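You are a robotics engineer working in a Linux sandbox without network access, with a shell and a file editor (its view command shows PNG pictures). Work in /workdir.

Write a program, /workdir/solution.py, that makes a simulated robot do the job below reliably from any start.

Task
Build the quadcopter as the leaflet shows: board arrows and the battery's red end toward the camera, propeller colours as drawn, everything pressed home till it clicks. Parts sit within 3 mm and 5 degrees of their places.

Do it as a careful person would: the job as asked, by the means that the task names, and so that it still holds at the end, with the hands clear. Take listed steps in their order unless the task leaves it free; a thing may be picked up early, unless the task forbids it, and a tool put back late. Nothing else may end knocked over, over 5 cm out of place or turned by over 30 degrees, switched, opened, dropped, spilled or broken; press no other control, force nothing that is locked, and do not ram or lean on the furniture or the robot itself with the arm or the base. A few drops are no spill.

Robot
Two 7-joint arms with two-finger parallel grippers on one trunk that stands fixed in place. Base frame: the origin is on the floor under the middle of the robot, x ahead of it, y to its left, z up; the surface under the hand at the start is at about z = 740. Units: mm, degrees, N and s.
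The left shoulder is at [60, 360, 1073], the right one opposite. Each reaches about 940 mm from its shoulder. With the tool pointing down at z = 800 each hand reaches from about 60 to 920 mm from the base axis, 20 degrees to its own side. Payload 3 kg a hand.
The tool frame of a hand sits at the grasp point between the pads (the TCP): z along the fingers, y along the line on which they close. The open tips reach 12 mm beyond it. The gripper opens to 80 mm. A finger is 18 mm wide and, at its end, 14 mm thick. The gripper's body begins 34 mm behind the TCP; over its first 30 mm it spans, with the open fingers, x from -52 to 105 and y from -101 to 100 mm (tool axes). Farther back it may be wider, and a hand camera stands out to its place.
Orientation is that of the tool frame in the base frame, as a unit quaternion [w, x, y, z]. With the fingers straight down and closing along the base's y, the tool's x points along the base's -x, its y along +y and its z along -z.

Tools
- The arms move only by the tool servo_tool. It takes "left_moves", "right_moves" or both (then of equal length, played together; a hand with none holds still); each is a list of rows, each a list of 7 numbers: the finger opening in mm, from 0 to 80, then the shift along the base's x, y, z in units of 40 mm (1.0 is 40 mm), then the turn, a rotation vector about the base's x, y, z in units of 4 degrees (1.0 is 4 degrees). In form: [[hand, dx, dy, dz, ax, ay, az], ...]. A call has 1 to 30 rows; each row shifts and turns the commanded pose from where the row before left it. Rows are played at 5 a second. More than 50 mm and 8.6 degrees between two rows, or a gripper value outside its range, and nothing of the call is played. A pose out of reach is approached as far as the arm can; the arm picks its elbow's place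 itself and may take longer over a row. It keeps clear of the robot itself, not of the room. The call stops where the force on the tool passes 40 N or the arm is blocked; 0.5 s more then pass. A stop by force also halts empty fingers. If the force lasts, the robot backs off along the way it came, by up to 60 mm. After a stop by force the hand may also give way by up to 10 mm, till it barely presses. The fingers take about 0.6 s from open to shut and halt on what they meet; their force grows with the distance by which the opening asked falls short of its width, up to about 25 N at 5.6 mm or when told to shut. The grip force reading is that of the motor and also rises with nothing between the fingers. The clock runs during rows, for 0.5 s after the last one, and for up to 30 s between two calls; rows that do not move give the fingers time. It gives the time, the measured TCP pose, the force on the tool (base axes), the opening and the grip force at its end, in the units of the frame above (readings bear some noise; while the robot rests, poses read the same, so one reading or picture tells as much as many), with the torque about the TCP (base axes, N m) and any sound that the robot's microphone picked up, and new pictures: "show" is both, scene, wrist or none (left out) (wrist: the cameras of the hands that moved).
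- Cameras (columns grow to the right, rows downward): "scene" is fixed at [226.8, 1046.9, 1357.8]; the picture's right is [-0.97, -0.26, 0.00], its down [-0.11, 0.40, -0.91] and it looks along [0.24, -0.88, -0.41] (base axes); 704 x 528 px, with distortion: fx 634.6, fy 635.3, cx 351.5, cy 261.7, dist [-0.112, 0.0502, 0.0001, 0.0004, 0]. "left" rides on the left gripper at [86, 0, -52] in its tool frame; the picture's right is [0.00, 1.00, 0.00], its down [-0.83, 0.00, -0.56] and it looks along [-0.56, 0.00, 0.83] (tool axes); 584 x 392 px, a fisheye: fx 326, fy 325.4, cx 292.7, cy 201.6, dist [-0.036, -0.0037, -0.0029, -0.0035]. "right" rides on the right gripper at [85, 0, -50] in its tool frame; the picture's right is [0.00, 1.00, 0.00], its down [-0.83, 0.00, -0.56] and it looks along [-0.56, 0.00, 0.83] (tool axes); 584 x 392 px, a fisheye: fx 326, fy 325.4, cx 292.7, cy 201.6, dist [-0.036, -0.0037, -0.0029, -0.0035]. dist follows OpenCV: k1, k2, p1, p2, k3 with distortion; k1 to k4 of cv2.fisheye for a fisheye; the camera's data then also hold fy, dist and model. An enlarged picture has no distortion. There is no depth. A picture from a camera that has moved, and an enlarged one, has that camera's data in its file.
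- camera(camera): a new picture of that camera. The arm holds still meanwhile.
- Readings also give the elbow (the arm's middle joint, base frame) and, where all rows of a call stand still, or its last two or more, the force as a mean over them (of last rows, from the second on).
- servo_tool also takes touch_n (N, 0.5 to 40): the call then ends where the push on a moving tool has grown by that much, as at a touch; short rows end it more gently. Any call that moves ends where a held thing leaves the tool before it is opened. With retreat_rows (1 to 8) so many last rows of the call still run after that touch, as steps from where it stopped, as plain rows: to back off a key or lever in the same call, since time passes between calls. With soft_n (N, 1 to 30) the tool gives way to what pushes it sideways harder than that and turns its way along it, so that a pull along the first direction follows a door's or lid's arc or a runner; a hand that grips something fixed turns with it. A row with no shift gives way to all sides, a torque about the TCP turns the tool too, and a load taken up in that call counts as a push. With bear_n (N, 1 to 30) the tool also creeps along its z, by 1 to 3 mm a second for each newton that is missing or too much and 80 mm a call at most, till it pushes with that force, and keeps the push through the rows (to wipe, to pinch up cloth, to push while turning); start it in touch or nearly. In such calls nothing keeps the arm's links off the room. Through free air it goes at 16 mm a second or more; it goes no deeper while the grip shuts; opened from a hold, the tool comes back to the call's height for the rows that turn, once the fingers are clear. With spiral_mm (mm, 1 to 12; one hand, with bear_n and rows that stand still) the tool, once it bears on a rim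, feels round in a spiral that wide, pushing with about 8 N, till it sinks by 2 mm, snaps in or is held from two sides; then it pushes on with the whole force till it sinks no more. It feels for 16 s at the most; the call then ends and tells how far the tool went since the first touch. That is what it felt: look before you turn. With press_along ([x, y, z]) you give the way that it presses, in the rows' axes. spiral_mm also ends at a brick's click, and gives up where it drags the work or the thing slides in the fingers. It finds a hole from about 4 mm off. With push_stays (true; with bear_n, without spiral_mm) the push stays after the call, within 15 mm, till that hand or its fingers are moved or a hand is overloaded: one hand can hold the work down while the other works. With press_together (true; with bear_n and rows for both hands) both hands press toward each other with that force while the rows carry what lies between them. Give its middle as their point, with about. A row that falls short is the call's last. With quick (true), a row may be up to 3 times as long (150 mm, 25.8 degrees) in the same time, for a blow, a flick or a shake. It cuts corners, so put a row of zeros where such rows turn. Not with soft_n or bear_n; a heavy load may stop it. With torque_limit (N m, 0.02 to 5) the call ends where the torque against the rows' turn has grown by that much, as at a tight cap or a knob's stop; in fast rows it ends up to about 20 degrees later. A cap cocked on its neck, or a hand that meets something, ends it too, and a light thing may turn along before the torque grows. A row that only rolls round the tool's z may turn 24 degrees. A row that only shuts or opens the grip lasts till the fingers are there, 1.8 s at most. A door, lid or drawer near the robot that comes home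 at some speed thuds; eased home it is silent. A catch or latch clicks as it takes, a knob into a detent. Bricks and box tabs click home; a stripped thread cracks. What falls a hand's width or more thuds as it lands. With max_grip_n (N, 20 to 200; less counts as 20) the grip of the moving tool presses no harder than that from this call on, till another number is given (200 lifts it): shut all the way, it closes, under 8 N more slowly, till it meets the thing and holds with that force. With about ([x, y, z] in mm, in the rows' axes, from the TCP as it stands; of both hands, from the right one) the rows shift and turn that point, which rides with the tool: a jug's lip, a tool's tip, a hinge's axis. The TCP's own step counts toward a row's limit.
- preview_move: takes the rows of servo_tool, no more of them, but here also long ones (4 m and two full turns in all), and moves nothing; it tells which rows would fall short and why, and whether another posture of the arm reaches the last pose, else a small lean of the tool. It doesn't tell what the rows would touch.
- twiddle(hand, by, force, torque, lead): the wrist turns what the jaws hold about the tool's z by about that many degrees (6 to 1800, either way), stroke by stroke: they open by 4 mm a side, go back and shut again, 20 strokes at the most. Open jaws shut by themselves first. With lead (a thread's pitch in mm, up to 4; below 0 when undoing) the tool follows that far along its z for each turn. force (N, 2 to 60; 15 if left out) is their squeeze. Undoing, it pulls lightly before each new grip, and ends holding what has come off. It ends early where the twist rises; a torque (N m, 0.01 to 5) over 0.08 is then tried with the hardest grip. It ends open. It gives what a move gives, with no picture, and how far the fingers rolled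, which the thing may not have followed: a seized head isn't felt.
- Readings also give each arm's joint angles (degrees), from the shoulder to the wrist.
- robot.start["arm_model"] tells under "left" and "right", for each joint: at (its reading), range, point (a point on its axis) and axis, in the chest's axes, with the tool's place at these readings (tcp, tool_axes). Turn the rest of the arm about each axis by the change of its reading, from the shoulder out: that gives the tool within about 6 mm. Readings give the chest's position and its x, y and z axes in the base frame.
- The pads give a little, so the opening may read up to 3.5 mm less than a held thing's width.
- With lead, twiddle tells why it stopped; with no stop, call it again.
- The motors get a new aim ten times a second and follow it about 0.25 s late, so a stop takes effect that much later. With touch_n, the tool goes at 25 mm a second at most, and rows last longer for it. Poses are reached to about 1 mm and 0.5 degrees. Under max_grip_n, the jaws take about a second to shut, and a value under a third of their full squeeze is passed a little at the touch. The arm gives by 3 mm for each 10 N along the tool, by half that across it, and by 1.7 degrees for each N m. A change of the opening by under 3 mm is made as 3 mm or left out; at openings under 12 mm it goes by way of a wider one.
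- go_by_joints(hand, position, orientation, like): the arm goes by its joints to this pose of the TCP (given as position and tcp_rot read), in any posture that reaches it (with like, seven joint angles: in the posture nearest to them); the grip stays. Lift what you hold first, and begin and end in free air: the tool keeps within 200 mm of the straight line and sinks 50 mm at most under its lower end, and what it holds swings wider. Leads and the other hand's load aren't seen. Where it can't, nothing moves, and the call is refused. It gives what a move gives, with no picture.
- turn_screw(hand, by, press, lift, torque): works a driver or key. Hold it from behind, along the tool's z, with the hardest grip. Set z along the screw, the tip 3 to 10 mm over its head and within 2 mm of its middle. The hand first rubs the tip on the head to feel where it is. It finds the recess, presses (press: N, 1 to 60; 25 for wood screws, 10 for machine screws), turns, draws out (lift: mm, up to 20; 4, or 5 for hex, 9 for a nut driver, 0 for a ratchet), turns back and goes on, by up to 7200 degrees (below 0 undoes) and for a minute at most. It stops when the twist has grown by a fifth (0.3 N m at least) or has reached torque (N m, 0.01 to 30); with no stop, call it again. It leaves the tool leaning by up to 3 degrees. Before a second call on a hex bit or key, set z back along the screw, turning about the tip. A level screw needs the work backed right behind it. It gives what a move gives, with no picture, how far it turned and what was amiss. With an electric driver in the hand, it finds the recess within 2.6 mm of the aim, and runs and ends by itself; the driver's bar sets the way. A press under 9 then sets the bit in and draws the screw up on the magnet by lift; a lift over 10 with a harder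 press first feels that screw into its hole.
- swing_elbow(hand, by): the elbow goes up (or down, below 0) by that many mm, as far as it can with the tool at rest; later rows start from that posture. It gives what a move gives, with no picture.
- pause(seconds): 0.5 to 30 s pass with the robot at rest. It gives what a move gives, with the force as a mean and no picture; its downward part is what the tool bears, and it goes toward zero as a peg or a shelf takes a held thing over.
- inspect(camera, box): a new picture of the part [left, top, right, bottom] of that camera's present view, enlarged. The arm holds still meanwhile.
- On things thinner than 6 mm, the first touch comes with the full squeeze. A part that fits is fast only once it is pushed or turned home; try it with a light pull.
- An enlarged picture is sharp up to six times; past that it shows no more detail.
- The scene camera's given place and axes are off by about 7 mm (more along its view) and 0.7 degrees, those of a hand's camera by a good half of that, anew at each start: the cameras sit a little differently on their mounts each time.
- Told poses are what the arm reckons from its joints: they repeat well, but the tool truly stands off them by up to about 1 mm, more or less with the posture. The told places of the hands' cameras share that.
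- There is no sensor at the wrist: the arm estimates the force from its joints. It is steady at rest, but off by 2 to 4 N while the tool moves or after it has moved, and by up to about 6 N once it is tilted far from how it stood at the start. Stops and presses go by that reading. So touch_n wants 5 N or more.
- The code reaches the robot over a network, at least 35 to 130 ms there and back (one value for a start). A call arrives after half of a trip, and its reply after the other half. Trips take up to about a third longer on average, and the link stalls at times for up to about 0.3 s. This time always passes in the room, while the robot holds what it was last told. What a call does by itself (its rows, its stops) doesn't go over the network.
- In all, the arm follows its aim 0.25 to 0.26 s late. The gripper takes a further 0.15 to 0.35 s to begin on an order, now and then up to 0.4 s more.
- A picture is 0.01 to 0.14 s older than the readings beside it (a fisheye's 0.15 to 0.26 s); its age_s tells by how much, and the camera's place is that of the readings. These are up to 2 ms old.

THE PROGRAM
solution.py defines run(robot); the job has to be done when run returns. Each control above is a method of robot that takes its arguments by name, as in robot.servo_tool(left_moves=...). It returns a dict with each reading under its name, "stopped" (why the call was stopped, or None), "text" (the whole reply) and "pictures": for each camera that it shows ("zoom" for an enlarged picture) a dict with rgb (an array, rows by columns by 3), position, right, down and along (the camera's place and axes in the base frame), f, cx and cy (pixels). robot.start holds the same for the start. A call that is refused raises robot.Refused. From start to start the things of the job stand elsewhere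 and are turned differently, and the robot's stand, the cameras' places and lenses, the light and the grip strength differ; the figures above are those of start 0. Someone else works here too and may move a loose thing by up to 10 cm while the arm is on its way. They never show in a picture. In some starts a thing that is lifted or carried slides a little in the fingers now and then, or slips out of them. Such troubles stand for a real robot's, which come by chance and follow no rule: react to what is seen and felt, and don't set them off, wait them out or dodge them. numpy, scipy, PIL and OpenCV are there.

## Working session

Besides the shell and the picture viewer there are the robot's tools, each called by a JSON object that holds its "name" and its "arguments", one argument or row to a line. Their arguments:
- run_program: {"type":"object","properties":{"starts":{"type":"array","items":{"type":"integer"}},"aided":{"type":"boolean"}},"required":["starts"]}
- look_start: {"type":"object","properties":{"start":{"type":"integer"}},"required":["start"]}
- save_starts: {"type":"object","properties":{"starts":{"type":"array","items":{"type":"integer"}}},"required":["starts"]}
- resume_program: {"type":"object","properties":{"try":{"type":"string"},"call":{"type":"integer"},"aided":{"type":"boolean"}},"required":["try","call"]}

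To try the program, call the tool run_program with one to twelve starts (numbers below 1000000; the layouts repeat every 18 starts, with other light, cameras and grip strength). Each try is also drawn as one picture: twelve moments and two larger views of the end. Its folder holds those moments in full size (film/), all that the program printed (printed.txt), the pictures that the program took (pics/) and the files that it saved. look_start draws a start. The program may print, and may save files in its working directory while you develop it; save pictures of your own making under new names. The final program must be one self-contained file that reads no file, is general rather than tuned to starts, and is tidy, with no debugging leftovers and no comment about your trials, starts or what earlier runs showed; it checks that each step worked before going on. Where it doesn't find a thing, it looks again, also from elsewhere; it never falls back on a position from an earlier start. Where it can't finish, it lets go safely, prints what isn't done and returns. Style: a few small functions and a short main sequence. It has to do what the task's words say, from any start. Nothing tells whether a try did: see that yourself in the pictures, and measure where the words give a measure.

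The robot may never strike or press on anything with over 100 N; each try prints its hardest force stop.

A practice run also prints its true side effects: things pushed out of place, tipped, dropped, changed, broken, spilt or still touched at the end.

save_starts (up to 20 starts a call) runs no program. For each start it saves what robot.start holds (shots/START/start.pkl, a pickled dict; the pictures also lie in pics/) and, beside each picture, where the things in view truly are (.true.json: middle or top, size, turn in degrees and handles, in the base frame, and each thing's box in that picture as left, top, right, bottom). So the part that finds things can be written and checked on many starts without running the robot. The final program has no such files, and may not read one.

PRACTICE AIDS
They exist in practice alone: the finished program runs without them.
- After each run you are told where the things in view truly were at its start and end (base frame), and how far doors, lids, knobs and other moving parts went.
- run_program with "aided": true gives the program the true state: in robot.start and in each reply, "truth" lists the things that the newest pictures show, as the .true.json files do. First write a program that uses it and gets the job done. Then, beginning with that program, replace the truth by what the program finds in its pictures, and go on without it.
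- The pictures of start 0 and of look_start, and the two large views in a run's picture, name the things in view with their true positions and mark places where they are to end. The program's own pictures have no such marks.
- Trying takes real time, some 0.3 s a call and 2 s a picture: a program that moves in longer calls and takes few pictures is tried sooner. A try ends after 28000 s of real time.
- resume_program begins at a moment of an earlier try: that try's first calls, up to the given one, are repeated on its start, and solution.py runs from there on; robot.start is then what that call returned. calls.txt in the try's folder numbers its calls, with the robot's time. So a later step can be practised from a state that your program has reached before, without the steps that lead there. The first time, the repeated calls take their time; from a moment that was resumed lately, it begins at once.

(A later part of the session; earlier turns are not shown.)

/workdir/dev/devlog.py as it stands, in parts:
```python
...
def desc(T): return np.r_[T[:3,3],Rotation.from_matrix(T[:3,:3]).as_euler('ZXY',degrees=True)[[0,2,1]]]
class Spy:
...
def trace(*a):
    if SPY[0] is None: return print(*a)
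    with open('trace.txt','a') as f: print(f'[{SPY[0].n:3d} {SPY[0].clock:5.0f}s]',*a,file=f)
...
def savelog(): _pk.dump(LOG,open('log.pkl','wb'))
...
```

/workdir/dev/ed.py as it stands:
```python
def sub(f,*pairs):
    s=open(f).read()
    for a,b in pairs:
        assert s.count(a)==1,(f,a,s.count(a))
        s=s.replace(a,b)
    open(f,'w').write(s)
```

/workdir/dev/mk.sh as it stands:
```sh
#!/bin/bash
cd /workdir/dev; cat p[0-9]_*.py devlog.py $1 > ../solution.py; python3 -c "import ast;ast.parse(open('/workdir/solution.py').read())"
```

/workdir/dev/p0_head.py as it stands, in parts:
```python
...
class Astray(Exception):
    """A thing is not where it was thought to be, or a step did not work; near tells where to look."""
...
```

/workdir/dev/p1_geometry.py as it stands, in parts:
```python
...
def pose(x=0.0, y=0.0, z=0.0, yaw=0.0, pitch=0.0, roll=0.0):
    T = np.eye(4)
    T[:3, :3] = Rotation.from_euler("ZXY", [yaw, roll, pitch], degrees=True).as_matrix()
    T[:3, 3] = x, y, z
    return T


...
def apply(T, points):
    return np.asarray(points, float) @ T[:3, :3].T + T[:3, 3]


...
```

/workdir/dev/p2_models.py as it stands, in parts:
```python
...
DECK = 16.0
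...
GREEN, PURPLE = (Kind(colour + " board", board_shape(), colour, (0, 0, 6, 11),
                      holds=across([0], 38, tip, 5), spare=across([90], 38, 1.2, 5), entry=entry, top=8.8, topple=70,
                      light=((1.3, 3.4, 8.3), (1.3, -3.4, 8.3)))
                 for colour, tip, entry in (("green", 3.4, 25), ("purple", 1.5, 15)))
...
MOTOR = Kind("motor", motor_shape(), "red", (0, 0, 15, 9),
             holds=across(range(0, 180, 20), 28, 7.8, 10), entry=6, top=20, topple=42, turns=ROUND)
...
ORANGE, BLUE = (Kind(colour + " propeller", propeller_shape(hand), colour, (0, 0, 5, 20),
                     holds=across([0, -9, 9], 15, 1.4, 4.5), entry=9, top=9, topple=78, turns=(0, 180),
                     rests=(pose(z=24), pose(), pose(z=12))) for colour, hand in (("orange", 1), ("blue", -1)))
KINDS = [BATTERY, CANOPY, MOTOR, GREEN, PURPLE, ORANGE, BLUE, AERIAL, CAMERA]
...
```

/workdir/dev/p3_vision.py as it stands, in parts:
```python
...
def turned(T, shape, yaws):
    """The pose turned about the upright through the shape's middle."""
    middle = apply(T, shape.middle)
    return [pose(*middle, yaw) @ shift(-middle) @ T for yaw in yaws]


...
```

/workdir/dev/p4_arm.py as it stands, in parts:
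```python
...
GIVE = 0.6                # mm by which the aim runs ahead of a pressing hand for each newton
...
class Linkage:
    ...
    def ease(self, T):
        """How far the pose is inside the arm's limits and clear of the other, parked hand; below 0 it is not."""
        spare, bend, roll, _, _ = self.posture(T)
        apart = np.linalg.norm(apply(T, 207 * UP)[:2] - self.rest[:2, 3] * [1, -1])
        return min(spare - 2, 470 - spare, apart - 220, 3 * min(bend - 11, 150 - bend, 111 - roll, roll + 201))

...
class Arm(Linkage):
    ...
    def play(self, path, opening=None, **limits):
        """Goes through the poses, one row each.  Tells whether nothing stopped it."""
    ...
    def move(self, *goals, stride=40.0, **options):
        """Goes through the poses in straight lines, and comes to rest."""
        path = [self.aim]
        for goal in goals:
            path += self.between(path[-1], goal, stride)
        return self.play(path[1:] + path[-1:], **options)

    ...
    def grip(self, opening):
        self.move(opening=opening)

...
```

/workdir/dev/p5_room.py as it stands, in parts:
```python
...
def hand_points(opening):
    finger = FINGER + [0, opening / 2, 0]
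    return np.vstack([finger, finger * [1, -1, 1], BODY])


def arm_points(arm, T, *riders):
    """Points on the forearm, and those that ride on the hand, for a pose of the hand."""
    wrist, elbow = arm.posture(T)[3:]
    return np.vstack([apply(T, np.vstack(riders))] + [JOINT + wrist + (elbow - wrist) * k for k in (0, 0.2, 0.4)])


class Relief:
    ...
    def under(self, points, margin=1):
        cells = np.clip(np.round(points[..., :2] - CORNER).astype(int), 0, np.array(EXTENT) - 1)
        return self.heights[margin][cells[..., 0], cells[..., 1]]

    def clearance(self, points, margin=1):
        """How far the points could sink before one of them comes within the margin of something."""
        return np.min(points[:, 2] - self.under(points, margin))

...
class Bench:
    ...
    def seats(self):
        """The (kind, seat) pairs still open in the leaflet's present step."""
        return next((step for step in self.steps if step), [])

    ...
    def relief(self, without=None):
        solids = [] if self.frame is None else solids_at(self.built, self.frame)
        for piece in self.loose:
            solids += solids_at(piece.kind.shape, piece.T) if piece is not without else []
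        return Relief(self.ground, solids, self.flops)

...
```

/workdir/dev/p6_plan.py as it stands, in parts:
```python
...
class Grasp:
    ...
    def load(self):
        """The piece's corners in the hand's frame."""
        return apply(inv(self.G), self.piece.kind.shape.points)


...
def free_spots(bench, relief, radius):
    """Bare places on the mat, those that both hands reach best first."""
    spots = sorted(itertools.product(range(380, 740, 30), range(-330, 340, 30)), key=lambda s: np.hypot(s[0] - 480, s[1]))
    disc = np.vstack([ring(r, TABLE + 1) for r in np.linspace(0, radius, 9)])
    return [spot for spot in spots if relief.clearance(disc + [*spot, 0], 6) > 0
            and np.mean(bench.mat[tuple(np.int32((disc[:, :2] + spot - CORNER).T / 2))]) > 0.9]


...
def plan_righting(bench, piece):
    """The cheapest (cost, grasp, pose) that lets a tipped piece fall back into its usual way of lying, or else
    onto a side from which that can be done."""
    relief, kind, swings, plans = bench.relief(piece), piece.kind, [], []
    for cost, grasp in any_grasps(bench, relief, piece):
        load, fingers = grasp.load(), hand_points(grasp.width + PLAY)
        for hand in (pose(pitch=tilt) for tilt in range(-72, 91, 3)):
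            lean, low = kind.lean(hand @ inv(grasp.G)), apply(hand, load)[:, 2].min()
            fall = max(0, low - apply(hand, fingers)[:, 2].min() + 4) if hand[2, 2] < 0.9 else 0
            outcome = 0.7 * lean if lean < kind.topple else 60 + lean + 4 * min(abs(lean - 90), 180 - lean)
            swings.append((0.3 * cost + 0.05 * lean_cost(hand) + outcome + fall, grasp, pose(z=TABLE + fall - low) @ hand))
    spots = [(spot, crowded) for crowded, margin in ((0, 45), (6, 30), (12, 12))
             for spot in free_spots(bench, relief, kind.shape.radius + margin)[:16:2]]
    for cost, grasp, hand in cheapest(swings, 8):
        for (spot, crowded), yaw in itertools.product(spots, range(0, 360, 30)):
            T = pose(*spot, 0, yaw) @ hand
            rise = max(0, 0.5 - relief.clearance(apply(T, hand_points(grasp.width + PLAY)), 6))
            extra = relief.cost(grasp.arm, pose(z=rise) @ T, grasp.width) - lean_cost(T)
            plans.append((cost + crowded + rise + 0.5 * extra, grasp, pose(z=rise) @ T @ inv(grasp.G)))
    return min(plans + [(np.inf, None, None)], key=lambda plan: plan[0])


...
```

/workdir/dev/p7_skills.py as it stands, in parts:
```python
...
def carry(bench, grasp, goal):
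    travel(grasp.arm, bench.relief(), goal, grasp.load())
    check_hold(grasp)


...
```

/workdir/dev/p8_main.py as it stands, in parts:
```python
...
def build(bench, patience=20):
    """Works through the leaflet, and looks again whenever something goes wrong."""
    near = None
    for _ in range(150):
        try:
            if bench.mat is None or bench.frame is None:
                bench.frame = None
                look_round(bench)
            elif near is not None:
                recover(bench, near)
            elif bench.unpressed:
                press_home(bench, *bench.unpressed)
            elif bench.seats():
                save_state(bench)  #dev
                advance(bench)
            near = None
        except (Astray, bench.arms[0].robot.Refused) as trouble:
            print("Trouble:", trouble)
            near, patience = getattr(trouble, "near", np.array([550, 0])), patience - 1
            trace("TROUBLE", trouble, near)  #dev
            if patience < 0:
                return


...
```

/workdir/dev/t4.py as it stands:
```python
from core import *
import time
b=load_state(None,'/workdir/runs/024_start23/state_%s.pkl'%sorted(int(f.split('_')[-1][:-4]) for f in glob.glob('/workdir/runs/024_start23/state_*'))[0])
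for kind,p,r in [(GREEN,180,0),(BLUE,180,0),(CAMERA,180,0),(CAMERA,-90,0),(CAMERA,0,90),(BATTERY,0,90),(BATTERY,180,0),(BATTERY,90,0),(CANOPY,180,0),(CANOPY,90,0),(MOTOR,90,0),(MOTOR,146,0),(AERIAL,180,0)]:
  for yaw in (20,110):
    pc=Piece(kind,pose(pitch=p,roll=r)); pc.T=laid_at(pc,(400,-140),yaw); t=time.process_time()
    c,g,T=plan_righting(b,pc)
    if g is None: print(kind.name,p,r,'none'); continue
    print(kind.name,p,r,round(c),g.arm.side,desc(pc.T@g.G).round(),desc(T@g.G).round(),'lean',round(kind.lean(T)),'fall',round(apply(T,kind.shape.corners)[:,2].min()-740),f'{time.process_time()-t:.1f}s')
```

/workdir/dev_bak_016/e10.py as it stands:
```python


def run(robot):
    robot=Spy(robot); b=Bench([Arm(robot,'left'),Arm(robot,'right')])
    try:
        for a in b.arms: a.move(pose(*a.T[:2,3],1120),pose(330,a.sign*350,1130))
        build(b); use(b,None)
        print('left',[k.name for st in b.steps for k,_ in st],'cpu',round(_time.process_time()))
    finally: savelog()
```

```bash
cd /workdir/dev; python3 - <<'E'
from ed import sub
sub('p6_plan.py',
('outcome = 0.7 * lean if lean < kind.topple else 60 + lean + 4 * min(abs(lean - 90), 180 - lean)','outcome = 0.7 * lean if lean < kind.topple else 130 + abs(lean - 86)'),
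('+ outcome + fall, grasp','+ outcome + 2 * fall, grasp'))
E
python3 t4.py | awk 'NR%2==1' | cut -c1-150
cat > e12.py <<'E'


# drops every piece once on purpose (practice only)
DROPPED={}; TRIES={}
_put_in=put_in; _advance=advance
def put_in(bench,grasp,seat):
    key=sum(map(len,bench.steps)); arm=grasp.arm
    if key in DROPPED or grasp.piece.kind.name not in WHICH: return _put_in(bench,grasp,seat)
    DROPPED[key]=1; rng=np.random.default_rng(int(bench.frame[0,3]*100)+key); relief=bench.relief(); mode=MODES[(key+int(arm.lens['f']*10))%len(MODES)]
    for _ in range(400):
        if mode=='frame':
            xy=apply(bench.frame,[rng.uniform(-95,95),rng.uniform(-95,95),0])[:2]
            if relief.under(xy,6)<745: continue
            T=pose(*xy,740)@pose(*-(bench.frame@seat@grasp.G)[:3,3])@bench.frame@seat@grasp.G; T=turned(T,grasp.piece.kind.shape,[rng.uniform(-40,40)])[0]; gap=rng.uniform(12,30)
        else:
            spots=free_spots(bench,relief,50)
            if not spots: spots=free_spots(bench,relief,30)
            T=pose(*spots[rng.integers(min(len(spots),25))],740,rng.uniform(0,360),rng.choice([-1,1])*rng.uniform(45,85)); gap=rng.uniform(40,110)
        T=pose(z=gap-relief.clearance(arm_points(arm,T,hand_points(80),grasp.load()),6))@T
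        if arm.ease(T)>15 and arm.ease(pose(z=40)@T)>15: break
    trace('== DROP',grasp.piece.kind.name,mode,desc(T))
    carry(bench,grasp,T)
    if mode=='frame': arm.grip(arm.width+14)
    else: arm.play([pose(0,0,0,0)@arm.aim@pose(0,0,0,0,0,k*3) for k in (1,2,3,2,1,0)],arm.width+25)
    arm.move(pose(z=30)@arm.aim); arm.grip(0)
    raise Astray('test drop',T[:3,3])
def advance(bench):
    key=sum(map(len,bench.steps)); TRIES[key]=TRIES.get(key,0)+1
    lost=not any(p.kind is k for p in bench.loose for k,_ in bench.seats())
    if TRIES[key]>7 or lost:
        k=bench.seats()[0][0]; trace('== GIVE UP',k.name,'lost' if lost else ''); print('give up',k.name)
        bench.seats().pop(0); bench.loose=[p for p in bench.loose if p.kind is not k or k is MOTOR or k in (ORANGE,BLUE)]
        if k is GREEN: bench.steps[1]=[(PURPLE,pose(30,0,DECK))]
        return
    _advance(bench)
WHICH=[k.name for k in KINDS]; MODES=['frame','tumble']
final_run=run
build.__defaults__=(70,)
def leaflet(robot): pass
def run(robot):
    try: final_run(Spy(robot))
    finally: savelog(); print('cpu',round(_time.process_time()))
E
sed -i 's/for _ in range(150):/for _ in range(250):/' p8_main.py; ./mk.sh e12.py
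```

```text
green board 180 0 151 right [ 401. -140.  758. -160.  -27.   -0.] [ 530. -330.  795. -120.   84.    0.] lean 69 fall 39 0.6s
blue propeller 180 0 84 right [ 401. -140.  756. -169.  -27.    0.] [ 530. -330.  789.  120.   75.    0.] lean 78 fall 0 0.6s
camera 180 0 159 right [ 407. -138.  762. -160.  -27.   -0.] [ 530. -330.  764.  120.   51.    0.] lean 102 fall 0 1.0s
camera -90 0 46 left [ 398. -141.  762. -160.   40.    0.] [ 500. -180.  763.  -90.  -30.    0.] lean 20 fall 4 0.9s
camera 0 90 31 right [ 401. -142.  758.  110.  -27.    0.] [ 530. -330.  758.  120.   45.    0.] lean 18 fall 0 0.9s
battery 0 90 45 right [ 400. -141.  757.  110.  -21.    0.] [ 500. -180.  757.   90.   45.   -0.] lean 24 fall 0 0.3s
battery 180 0 161 right [ 401. -140.  763. -160.  -27.   -0.] [ 500. -180.  776.   90.   63.   -0.] lean 90 fall 0 0.5s
battery 90 0 34 right [ 401. -140.  785. -160.  -21.    0.] [ 500. -180.  764.  120.   51.    0.] lean 18 fall 0 0.4s
canopy 180 0 165 right [ 401. -140.  763. -160.  -27.   -0.] [ 500. -180.  772.   90.   57.    0.] lean 96 fall 0 0.4s
canopy 90 0 34 right [ 400. -140.  772. -160.  -21.    0.] [ 500. -180.  764.  120.   51.    0.] lean 18 fall 0 0.3s
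motor 90 0 24 right [ 397. -141.  763. -160.  -27.    0.] [ 530. -330.  758.  120.   45.   -0.] lean 18 fall 0 1.0s
motor 146 0 114 right [ 399. -140.  763. -160.  -27.    0.] [ 530. -330.  790. -120.   78.   -0.] lean 41 fall 33 1.2s
aerial 180 0 38 right [ 401. -140.  785. -160.  -21.    0.] [ 500. -180.  763.  120.   51.    0.] lean 23 fall 0 0.8s
```

{"name": "run_program", "arguments": {
  "starts": [3]
}}

```text
start 3: the program ran to its end; ended at 2958 s after 1526 calls; force stops 18, the hardest at 40 N; side effects: none; picture: runs/025_start3/film.png
truly, at the start (base frame, mm): quadcopter frame middle [631.0, -81.0, 760.0], turned -5.0 degrees; green motor board middle [402.0, -476.0, 745.0], turned 125.0 degrees; purple flight board middle [442.0, -256.0, 745.0], turned 72.0 degrees; black camera middle [463.0, -338.0, 751.0], turned -132.0 degrees; yellow flight battery middle [461.0, 91.0, 750.0], turned 78.0 degrees; red canopy middle [445.0, -93.0, 755.0], turned -77.0 degrees; white aerial middle [407.0, 288.0, 747.0], turned 76.0 degrees; quadcopter motor middle [353.0, -80.0, 754.0], turned 70.0 degrees; quadcopter motor middle [460.0, -20.0, 754.0], turned 28.0 degrees; quadcopter motor middle [481.0, -170.0, 754.0], turned -160.0 degrees; quadcopter motor middle [685.0, 61.0, 754.0], turned 112.0 degrees; orange propeller middle [583.0, -278.0, 768.0], turned -84.0 degrees; orange propeller middle [576.0, 229.0, 768.0], turned -132.0 degrees; blue propeller middle [638.0, -276.0, 768.0], turned -85.0 degrees; blue propeller middle [620.0, 196.0, 768.0], turned -129.0 degrees; long peg board middle [620.0, 196.0, 755.0], turned -127.0 degrees
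truly, at the end (base frame, mm): quadcopter frame middle [634.0, -139.0, 760.0], turned -7.0 degrees; green motor board middle [691.0, -69.0, 756.0], turned 53.0 degrees; purple flight board middle [649.0, 0.0, 745.0], turned 95.0 degrees; black camera middle [719.0, -150.0, 767.0], turned -7.0 degrees; yellow flight battery middle [599.0, -135.0, 766.0], turned -7.0 degrees; red canopy middle [445.0, -93.0, 755.0], turned -77.0 degrees; white aerial middle [407.0, 288.0, 747.0], turned 76.0 degrees; quadcopter motor middle [353.0, -80.0, 754.0], turned 70.0 degrees; quadcopter motor middle [460.0, -20.0, 754.0], turned 28.0 degrees; quadcopter motor middle [481.0, -170.0, 754.0], turned -160.0 degrees; quadcopter motor middle [685.0, 61.0, 755.0], turned 112.0 degrees; orange propeller middle [583.0, -285.0, 768.0], turned -81.0 degrees; orange propeller middle [576.0, 229.0, 768.0], turned -132.0 degrees; blue propeller middle [637.0, -281.0, 768.0], turned -82.0 degrees; blue propeller middle [619.0, 196.0, 768.0], turned -129.0 degrees; blue receiver box middle [499.0, 371.0, 748.0], turned 8.0 degrees
ked home
Trouble: the battery has not clicked home
Trouble: the battery has not clicked home
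Trouble: the battery has not clicked home
Trouble: the battery has not clicked home
Trouble: the battery has not clicked home
Trouble: the battery has not clicked home
Trouble: the battery has not clicked home
Trouble: the battery has not clicked home
Trouble: the battery has not clicked home
Trouble: the battery has not clicked home
Trouble: the battery has not clicked home
Trouble: the battery has not clicked home
Trouble: the battery has not clicked home
Trouble: the battery has not clicked home
Trouble: the battery has not clicked home
Trouble: the battery has not clicked home
Trouble: the battery has not clicked home
Trouble: the battery has not clicked home
Trouble: the battery has not clicked home
Trouble: the battery has not clicked home
Trouble: the battery has not clicked home
Trouble: the battery has not clicked home
Trouble: the battery has not clicked home
Trouble: the battery has not clicked home
Trouble: the battery has not clicked home
Trouble: the battery has not clicked home
Trouble: the battery has not clicked home
Trouble: the battery has not clicked home
Trouble: the battery has not clicked home
Trouble: the battery has not clicked home
Trouble: the battery has not clicked home
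Trouble: the battery has not clicked home
Trouble: the battery has not clicked home
Trouble: the battery has not clicked home
Trouble: the battery has not clicked home
Trouble: the battery has not clicked home
Trouble: the battery has not clicked home
Trouble: the battery has not clicked home
Trouble: the battery has not clicked home
Trouble: the battery has not clicked home
Trouble: the battery has not clicked home
Trouble: the battery has not clicked home
Trouble: the battery has not clicked home
Trouble: the battery has not clicked home
Trouble: the battery has not clicked home
Trouble: the battery has not clicked home
Trouble: the battery has not clicked home
Trouble: the battery has not clicked home
Trouble: the battery has not clicked home
Trouble: the battery has not clicked home
Trouble: the battery has not clicked home
Trouble: the battery has not clicked home
Trouble: the battery has not clicked home
Not done: canopy not fitted, motor not fitted, motor not fitted, motor not fitted, motor not fitted, aerial not fitted, orange propeller not fitted, blue propeller not fitted, orange propeller not fitted, blue propeller not fitted, battery not pressed home
cpu 280
```

```bash
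cd /workdir/dev; cat > odd.sh <<'E'
#!/bin/bash
# the recoveries of a run
grep -E "==|TROUBLE|odd|result|UNSAFE|thud|40 N|blocked|refused|piece |load |took" /workdir/runs/$1*/trace.txt | awk -F'[][ ]+' -v a=${2:-0} -v b=${3:-99999} '$2>=a && $2<=b' | sed -E 's/\.[0-9]+([] ])/\1/g; s/  +/ /g; s/\[ /[/g; s/-0([] ])/0\1/g; s/ [0-9]+s\]/]/' | uniq | cut -c1-150
E
sed -i 's|s/\\.\[0-9\]+(\[\] \])/\\1/g|s/([0-9][0-9]\|[ [-][1-9])\\.[0-9]*([] ])/\\1\\2/g|' odd.sh; chmod +x odd.sh; cat odd.sh | tail -1; ./odd.sh 025 0 520
```

```text
grep -E "==|TROUBLE|odd|result|UNSAFE|thud|40 N|blocked|refused|piece |load |took" /workdir/runs/$1*/trace.txt | awk -F'[][ ]+' -v a=${2:-0} -v b=${3:-99999} '$2>=a && $2<=b' | sed -E 's/([0-9][0-9]|[ [-][1-9])\.[0-9]*([] ])/\1\2/g; s/  +/ /g; s/\[ /[/g; s/-0([] ])/0\1/g; s/ [0-9]+s\]/]/' | uniq | cut -c1-150
[63] == green board 32 right [400 -478 757 -54 12 -0.08] [664 -85 773 175 12 0. ]
[65] piece green board 0.97 [0.84 -1 -0.4 0.1 -0.05 -0.07]
[72] took 37 38.0
[72] == DROP green board frame [696 -17 798 -157 12 0.09]
[77] TROUBLE test drop [696 -17]
[80] piece motor 0.85 [0.05 0.78 -0.2 0.3 -0.01 0.02]
[87] odd green board 0.9 [687 -12 752 45 -9 -31]
[87] TROUBLE the green board is out of reach [687 -12]
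[89] piece motor 0.86 [-0.71 0.24 0.01 14 0.01 0.01]
[90] piece green board 0.92 [-0.41 0.16 0.08 0.05 -0.03 0.02]
[92] TROUBLE the green board is out of reach [686 -13]
[94] piece motor 0.84 [-0.02 -0.21 -0.01 14 0. 0. ]
[95] piece green board 0.91 [-0.08 0.04 0.01 -0.02 0.02 -0.01]
[97] TROUBLE the green board is out of reach [686 -13]
[99] piece motor 0.85 [0.19 0.29 -0.03 -9 0. 0. ]
[100] piece green board 0.92 [0.39 0.2 0.01 0.02 -0.01 -0.01]
[102] TROUBLE the green board is out of reach [686 -12]
[104] piece motor 0.85 [-0.03 0.07 0.03 -9 -0.01 -0.01]
[105] piece green board 0.92 [0.01 -0. 0.02 0.02 -0.01 0.01]
[107] TROUBLE the green board is out of reach [686 -12]
[109] piece motor 0.86 [-0.01 0.01 -0.02 -9 0.01 0.01]
[110] piece green board 0.92 [-0.01 -0.01 -0.01 -0.01 0.01 -0. ]
[112] TROUBLE the green board is out of reach [686 -12]
[114] piece motor 0.83 [-0.08 -0.43 -0.06 14 0.01 -0. ]
[115] piece green board 0.93 [-0.2 -0.19 -0.17 -0.02 0.02 -0.03]
[117] == GIVE UP green board 
[117] == purple board 89 right [441 -256 756 71 33 -0.04] [666 -85 772 -4 32 -0.03]
[119] piece purple board 0.96 [0.59 -0.1 -0.06 0.08 -0.12 0.04]
[124] took 37 38.0
[124] == DROP purple board tumble [380 150 868 -179 62 0. ]
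[128] TROUBLE test drop [380 150]
[130] piece battery 0.99 [0.7 0.36 -0.36 0.06 -0.01 -0.01]
[132] == purple board 88 right [391 147 756 170 33 -0.04] [666 -85 772 -4 32 -0.03]
[134] piece purple board 0.96 [-0.03 0.15 -0.06 -0.01 -0.04 0.04]
[141] took 37 38.0
[144] load purple board 0.88 [-0.08 -0.29 0.63 -0.16 -0.24 -0.11]
[149] load purple board 0.9 [0.01 -0.02 -0.04 -0. 0.01 -0. ]
[158] load purple board 0.89 [-0.02 0.03 0.08 0. 0.08 0. ]
[161] load purple board 0.9 [0.03 -0.03 -0.08 0. -0.11 0.01]
[168] load purple board 0.86 [-0.02 0.02 0.09 -0. 0.11 -0.03]
[171] load purple board 0.89 [0.02 -0.03 -0.07 0. -0.13 -0.02]
[179] TROUBLE the purple board does not go in [664 -95]
[182] load purple board 0.86 [0.01 0.02 0.03 0.01 0.06 -0.05]
[187] piece motor 0.82 [0.47 -0.22 0.12 4 -0.02 -0.05]
[191] == purple board 100 left [620 58 756 -54 33 0.05] [661 -95 772 175 33 0.01]
[194] piece purple board 0.96 [-0.44 -0.42 -0.18 -0.1 0.01 0.06]
[201] took 37 38.0
[203] load purple board 0.84 [-0.16 0.9 -0.26 -0.08 -0.06 0.11]
[208] load purple board 0.86 [-0.01 0.01 0.06 -0.02 0. 0.14]
[217] load purple board 0.85 [0.02 -0.01 0.02 -0.02 -0.08 -0.03]
[220] load purple board 0.87 [-0. 0.01 -0.02 -0.02 -0.01 -0. ]
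[227] load purple board 0.85 [0.03 -0. 0.05 -0.02 -0.1 -0.02]
[232] load purple board 0.85 [-0.03 0. -0.02 -0.01 0.15 0.01]
[240] TROUBLE the purple board does not go in [662 -111]
[243] load purple board 0.86 [0.02 0. 0.14 -0.11 0.12 0.08]
[248] piece motor 0.83 [0.49 -0.71 0.01 0.45 0.05 0. ]
[252] == relay purple board 127 right [592 58 753 35 0. -0.1 ] [529 90 753 95 0. -0.1 ] lean 0 0
[255] piece purple board 0.96 [-0.54 0.34 0.16 0.13 -0.04 0.09]
[260] took 37 38.0
[262] load purple board 0.84 [0.79 -0.68 -0.03 0.15 -0.1 -0.04]
[265] == purple board 105 right [530 88 756 -84 33 0.1 ] [663 -111 772 174 32 0.05]
[267] piece purple board 0.97 [-0.89 0.77 0.22 -0.1 0.05 0.09]
[274] took 37 38.0
[277] load purple board 0.87 [1 0.91 -0.08 0.01 0.05 0.08]
[281] load purple board 0.85 [-0.07 0.02 -0.01 -0. 0.45 0.04]
[289] load purple board 0.86 [0.07 -0.03 0.03 0.04 -0.33 -0.04]
[294] load purple board 0.85 [-0.02 0. 0.01 -0. 0.11 0. ]
[303] load purple board 0.86 [0.02 -0. 0. 0.03 -0. 0.02]
[308] load purple board 0.85 [-0.01 0. 0.01 0.01 0.05 -0.05]
[314] TROUBLE the purple board does not go in [672 -125]
[317] load purple board 0.86 [0.03 0.02 0.04 -0.01 0.24 0.05]
[322] piece motor 0.84 [-1 0.65 -0. 9 -0.03 0.02]
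[326] == purple board 87 right [650 -2 756 -85 33 0.05] [675 -127 772 -6 33 0.01]
[328] piece purple board 0.97 [-0.25 -0.3 0.26 -0. -0.04 -0.04]
[335] took 37 38.0
[337] load purple board 0.87 [-0.47 0.49 0.17 0.04 -0.37 -0.09]
[340] load purple board 0.87 [-0.01 0.03 0.08 0.01 -0.03 0.04]
[347] load purple board 0.88 [0.01 -0. 0.02 -0.01 -0.06 -0.03]
[350] load purple board 0.88 [0.01 0. -0.01 -0. -0.01 0.02]
[357] load purple board 0.89 [0.01 -0. 0.02 0.02 -0.06 -0.01]
[360] load purple board 0.89 [0. -0. -0.01 -0.01 -0.02 -0.02]
[366] TROUBLE the purple board does not go in [685 -129]
[369] load purple board 0.83 [0.03 0.01 0.03 0.01 -0.13 0.08]
[374] piece motor 0.83 [0.37 0.26 -0.01 10 -0.02 0.01]
[378] == purple board 189 right [650 0.6 756 94 33 -0.07] [684 -130 772 -6 32 0.04]
[380] piece purple board 0.96 [0.07 0.42 0.01 -0.05 -0.01 0.07]
[385] took 37 38.0
[387] load purple board 0.87 [1 -0.83 0.11 0.19 -0.12 -0.1 ]
[390] load purple board 0.86 [0.05 -0.01 -0.09 -0. -0.14 0.03]
[397] load purple board 0.87 [-0.01 0.01 0.04 -0.03 0.01 0.03]
[400] load purple board 0.87 [0.03 -0.01 -0.02 -0.03 -0.09 -0.03]
[407] load purple board 0.87 [-0.05 0.01 0.07 -0.03 0.28 0.05]
[410] load purple board 0.86 [-0. -0.01 0.02 -0.02 -0.04 -0.03]
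[416] TROUBLE the purple board does not go in [681 -139 ]
[419] load purple board 0.84 [0.02 0.01 -0.01 0.03 0.15 0.08]
[424] piece motor 0.84 [0.18 -0.02 0.01 -9 0.01 -0.01]
[428] == GIVE UP purple board 
[428] == camera 14 right [466 -334 760 47 12 0. ] [726 -145 776 172 12 -0.01]
[430] piece camera 0.92 [-0.97 -0.04 -0.15 0.79 -0.06 -0.01]
[437] took 18 19.0
[437] == DROP camera frame [654 -160 818 -174 12 -0.28]
[438] TROUBLE the hand was stopped on its way [503 -300 ]
[441] piece orange propeller 0.88 [-4 0.22 0.11 2 -0.09 0.01]
[449] odd camera 0.6 [486 -182 742 -49 -70 -24]
[453] odd camera 0.55 [352 -95 743 136 -39 53]
[457] odd camera 0.5 [552 -201 754 161 -94 -40]
[461] == camera 13 right [490 -314 760 64 12 0. ] [726 -145 776 172 12 -0.01]
[464] piece camera 0.93 [0.04 0.44 -0.18 -0.01 -0.06 -0.02]
[469] took 18 19.0
[471] load camera 0.91 [-0.94 0.46 0.22 -0.25 -0.69 -0.14]
[476] load camera 0.91 [0.06 -0.03 -0.01 0.02 -0.12 -0.08]
[496] result camera clicked True 0.5 0
[496] == battery 4 right [460 90 759 78 -0. -0. ] [611 -130 775 -7 -0.01 -0.14]
[498] piece battery 0.0 
[498] TROUBLE the battery has moved [460 90]
[502] == battery 13 left [411 7 761 -97 12 -0.07] [611 -130 777 172 11 0.14]
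[505] piece battery 0.99 [0.25 -0.85 -0.09 -0.15 -0.03 -0.07]
[512] took 25 26.0
[512] == DROP battery tumble [590 30 988 -147 -76 0. ]
[514] l {} d [-73 137 216] miss [0.2 0.45 0.27] F [3 -0.9 -1] w 50 ['heard: thud']
[516] TROUBLE test drop [590 30]
[518] piece motor 0.84 [0.51 -1 0.09 14 0.01 -0.01]
```

```bash
cd /workdir/dev; ls; wc -l p[0-9]_*.py; cat mk.sh; cat e10.py; cat e12.py
```

```text
X7.pkl
a.py
b1.py
b2.py
b3.py
b4.py
ba.py
brief.sh
c1.py
core.py
devlog.py
e1.py
e10.py
e11.py
e12.py
e2.py
e3.py
e4.py
e5.py
e6.py
e7.py
e8.py
e9.py
ed.py
fake.py
frame.pkl
gmap.py
kin.py
lg.py
lst.py
map0.py
mk.sh
mont.py
multi.py
odd.sh
old
ortho.py
p0_head.py
p1_geometry.py
p2_models.py
p3_vision.py
p4_arm.py
p5_room.py
p6_plan.py
p7_skills.py
p8_main.py
plans.py
res.sh
show.py
sq.sh
t1.py
t2.py
t3.py
t4.py
xlib.py
   25 p0_head.py
  127 p1_geometry.py
  128 p2_models.py
  289 p3_vision.py
  214 p4_arm.py
  118 p5_room.py
  185 p6_plan.py
  409 p7_skills.py
   49 p8_main.py
 1544 total
#!/bin/bash
cd /workdir/dev; cat p[0-9]_*.py devlog.py $1 > ../solution.py; python3 -c "import ast;ast.parse(open('/workdir/solution.py').read())"


def leaflet(robot):
    p=robot.start['pictures']['scene']; v=View(p['rgb'],p,camera_pose(p))
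    px=np.clip(v.project([(x,y,z) for x,z in((860,740),(1150,1010)) for y in(-300,330)]),0,[704,528])
    robot.inspect(camera='scene',box=[int(a) for a in np.r_[px.min(0),px.max(0)]])
final_run=run
build.__defaults__=(8,)
def run(robot):
    try: final_run(Spy(robot))
    finally: savelog(); print('cpu',round(_time.process_time()))


# drops every piece once on purpose (practice only)
DROPPED={}; TRIES={}
_put_in=put_in; _advance=advance
def put_in(bench,grasp,seat):
    key=sum(map(len,bench.steps)); arm=grasp.arm
    if key in DROPPED or grasp.piece.kind.name not in WHICH: return _put_in(bench,grasp,seat)
    DROPPED[key]=1; rng=np.random.default_rng(int(bench.frame[0,3]*100)+key); relief=bench.relief(); mode=MODES[(key+int(arm.lens['f']*10))%len(MODES)]
    for _ in range(400):
        if mode=='frame':
            xy=apply(bench.frame,[rng.uniform(-95,95),rng.uniform(-95,95),0])[:2]
            if relief.under(xy,6)<745: continue
            T=pose(*xy,740)@pose(*-(bench.frame@seat@grasp.G)[:3,3])@bench.frame@seat@grasp.G; T=turned(T,grasp.piece.kind.shape,[rng.uniform(-40,40)])[0]; gap=rng.uniform(12,30)
        else:
            spots=free_spots(bench,relief,50)
            if not spots: spots=free_spots(bench,relief,30)
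            T=pose(*spots[rng.integers(min(len(spots),25))],740,rng.uniform(0,360),rng.choice([-1,1])*rng.uniform(45,85)); gap=rng.uniform(40,110)
        T=pose(z=gap-relief.clearance(arm_points(arm,T,hand_points(80),grasp.load()),6))@T
        if arm.ease(T)>15 and arm.ease(pose(z=40)@T)>15: break
    trace('== DROP',grasp.piece.kind.name,mode,desc(T))
    carry(bench,grasp,T)
    if mode=='frame': arm.grip(arm.width+14)
    else: arm.play([pose(0,0,0,0)@arm.aim@pose(0,0,0,0,0,k*3) for k in (1,2,3,2,1,0)],arm.width+25)
    arm.move(pose(z=30)@arm.aim); arm.grip(0)
    raise Astray('test drop',T[:3,3])
def advance(bench):
    key=sum(map(len,bench.steps)); TRIES[key]=TRIES.get(key,0)+1
    lost=not any(p.kind is k for p in bench.loose for k,_ in bench.seats())
    if TRIES[key]>7 or lost:
        k=bench.seats()[0][0]; trace('== GIVE UP',k.name,'lost' if lost else ''); print('give up',k.name)
        bench.seats().pop(0); bench.loose=[p for p in bench.loose if p.kind is not k or k is MOTOR or k in (ORANGE,BLUE)]
        if k is GREEN: bench.steps[1]=[(PURPLE,pose(30,0,DECK))]
        return
    _advance(bench)
WHICH=[k.name for k in KINDS]; MODES=['frame','tumble']
final_run=run
build.__defaults__=(70,)
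def leaflet(robot): pass
def run(robot):
    try: final_run(Spy(robot))
    finally: savelog(); print('cpu',round(_time.process_time()))
```

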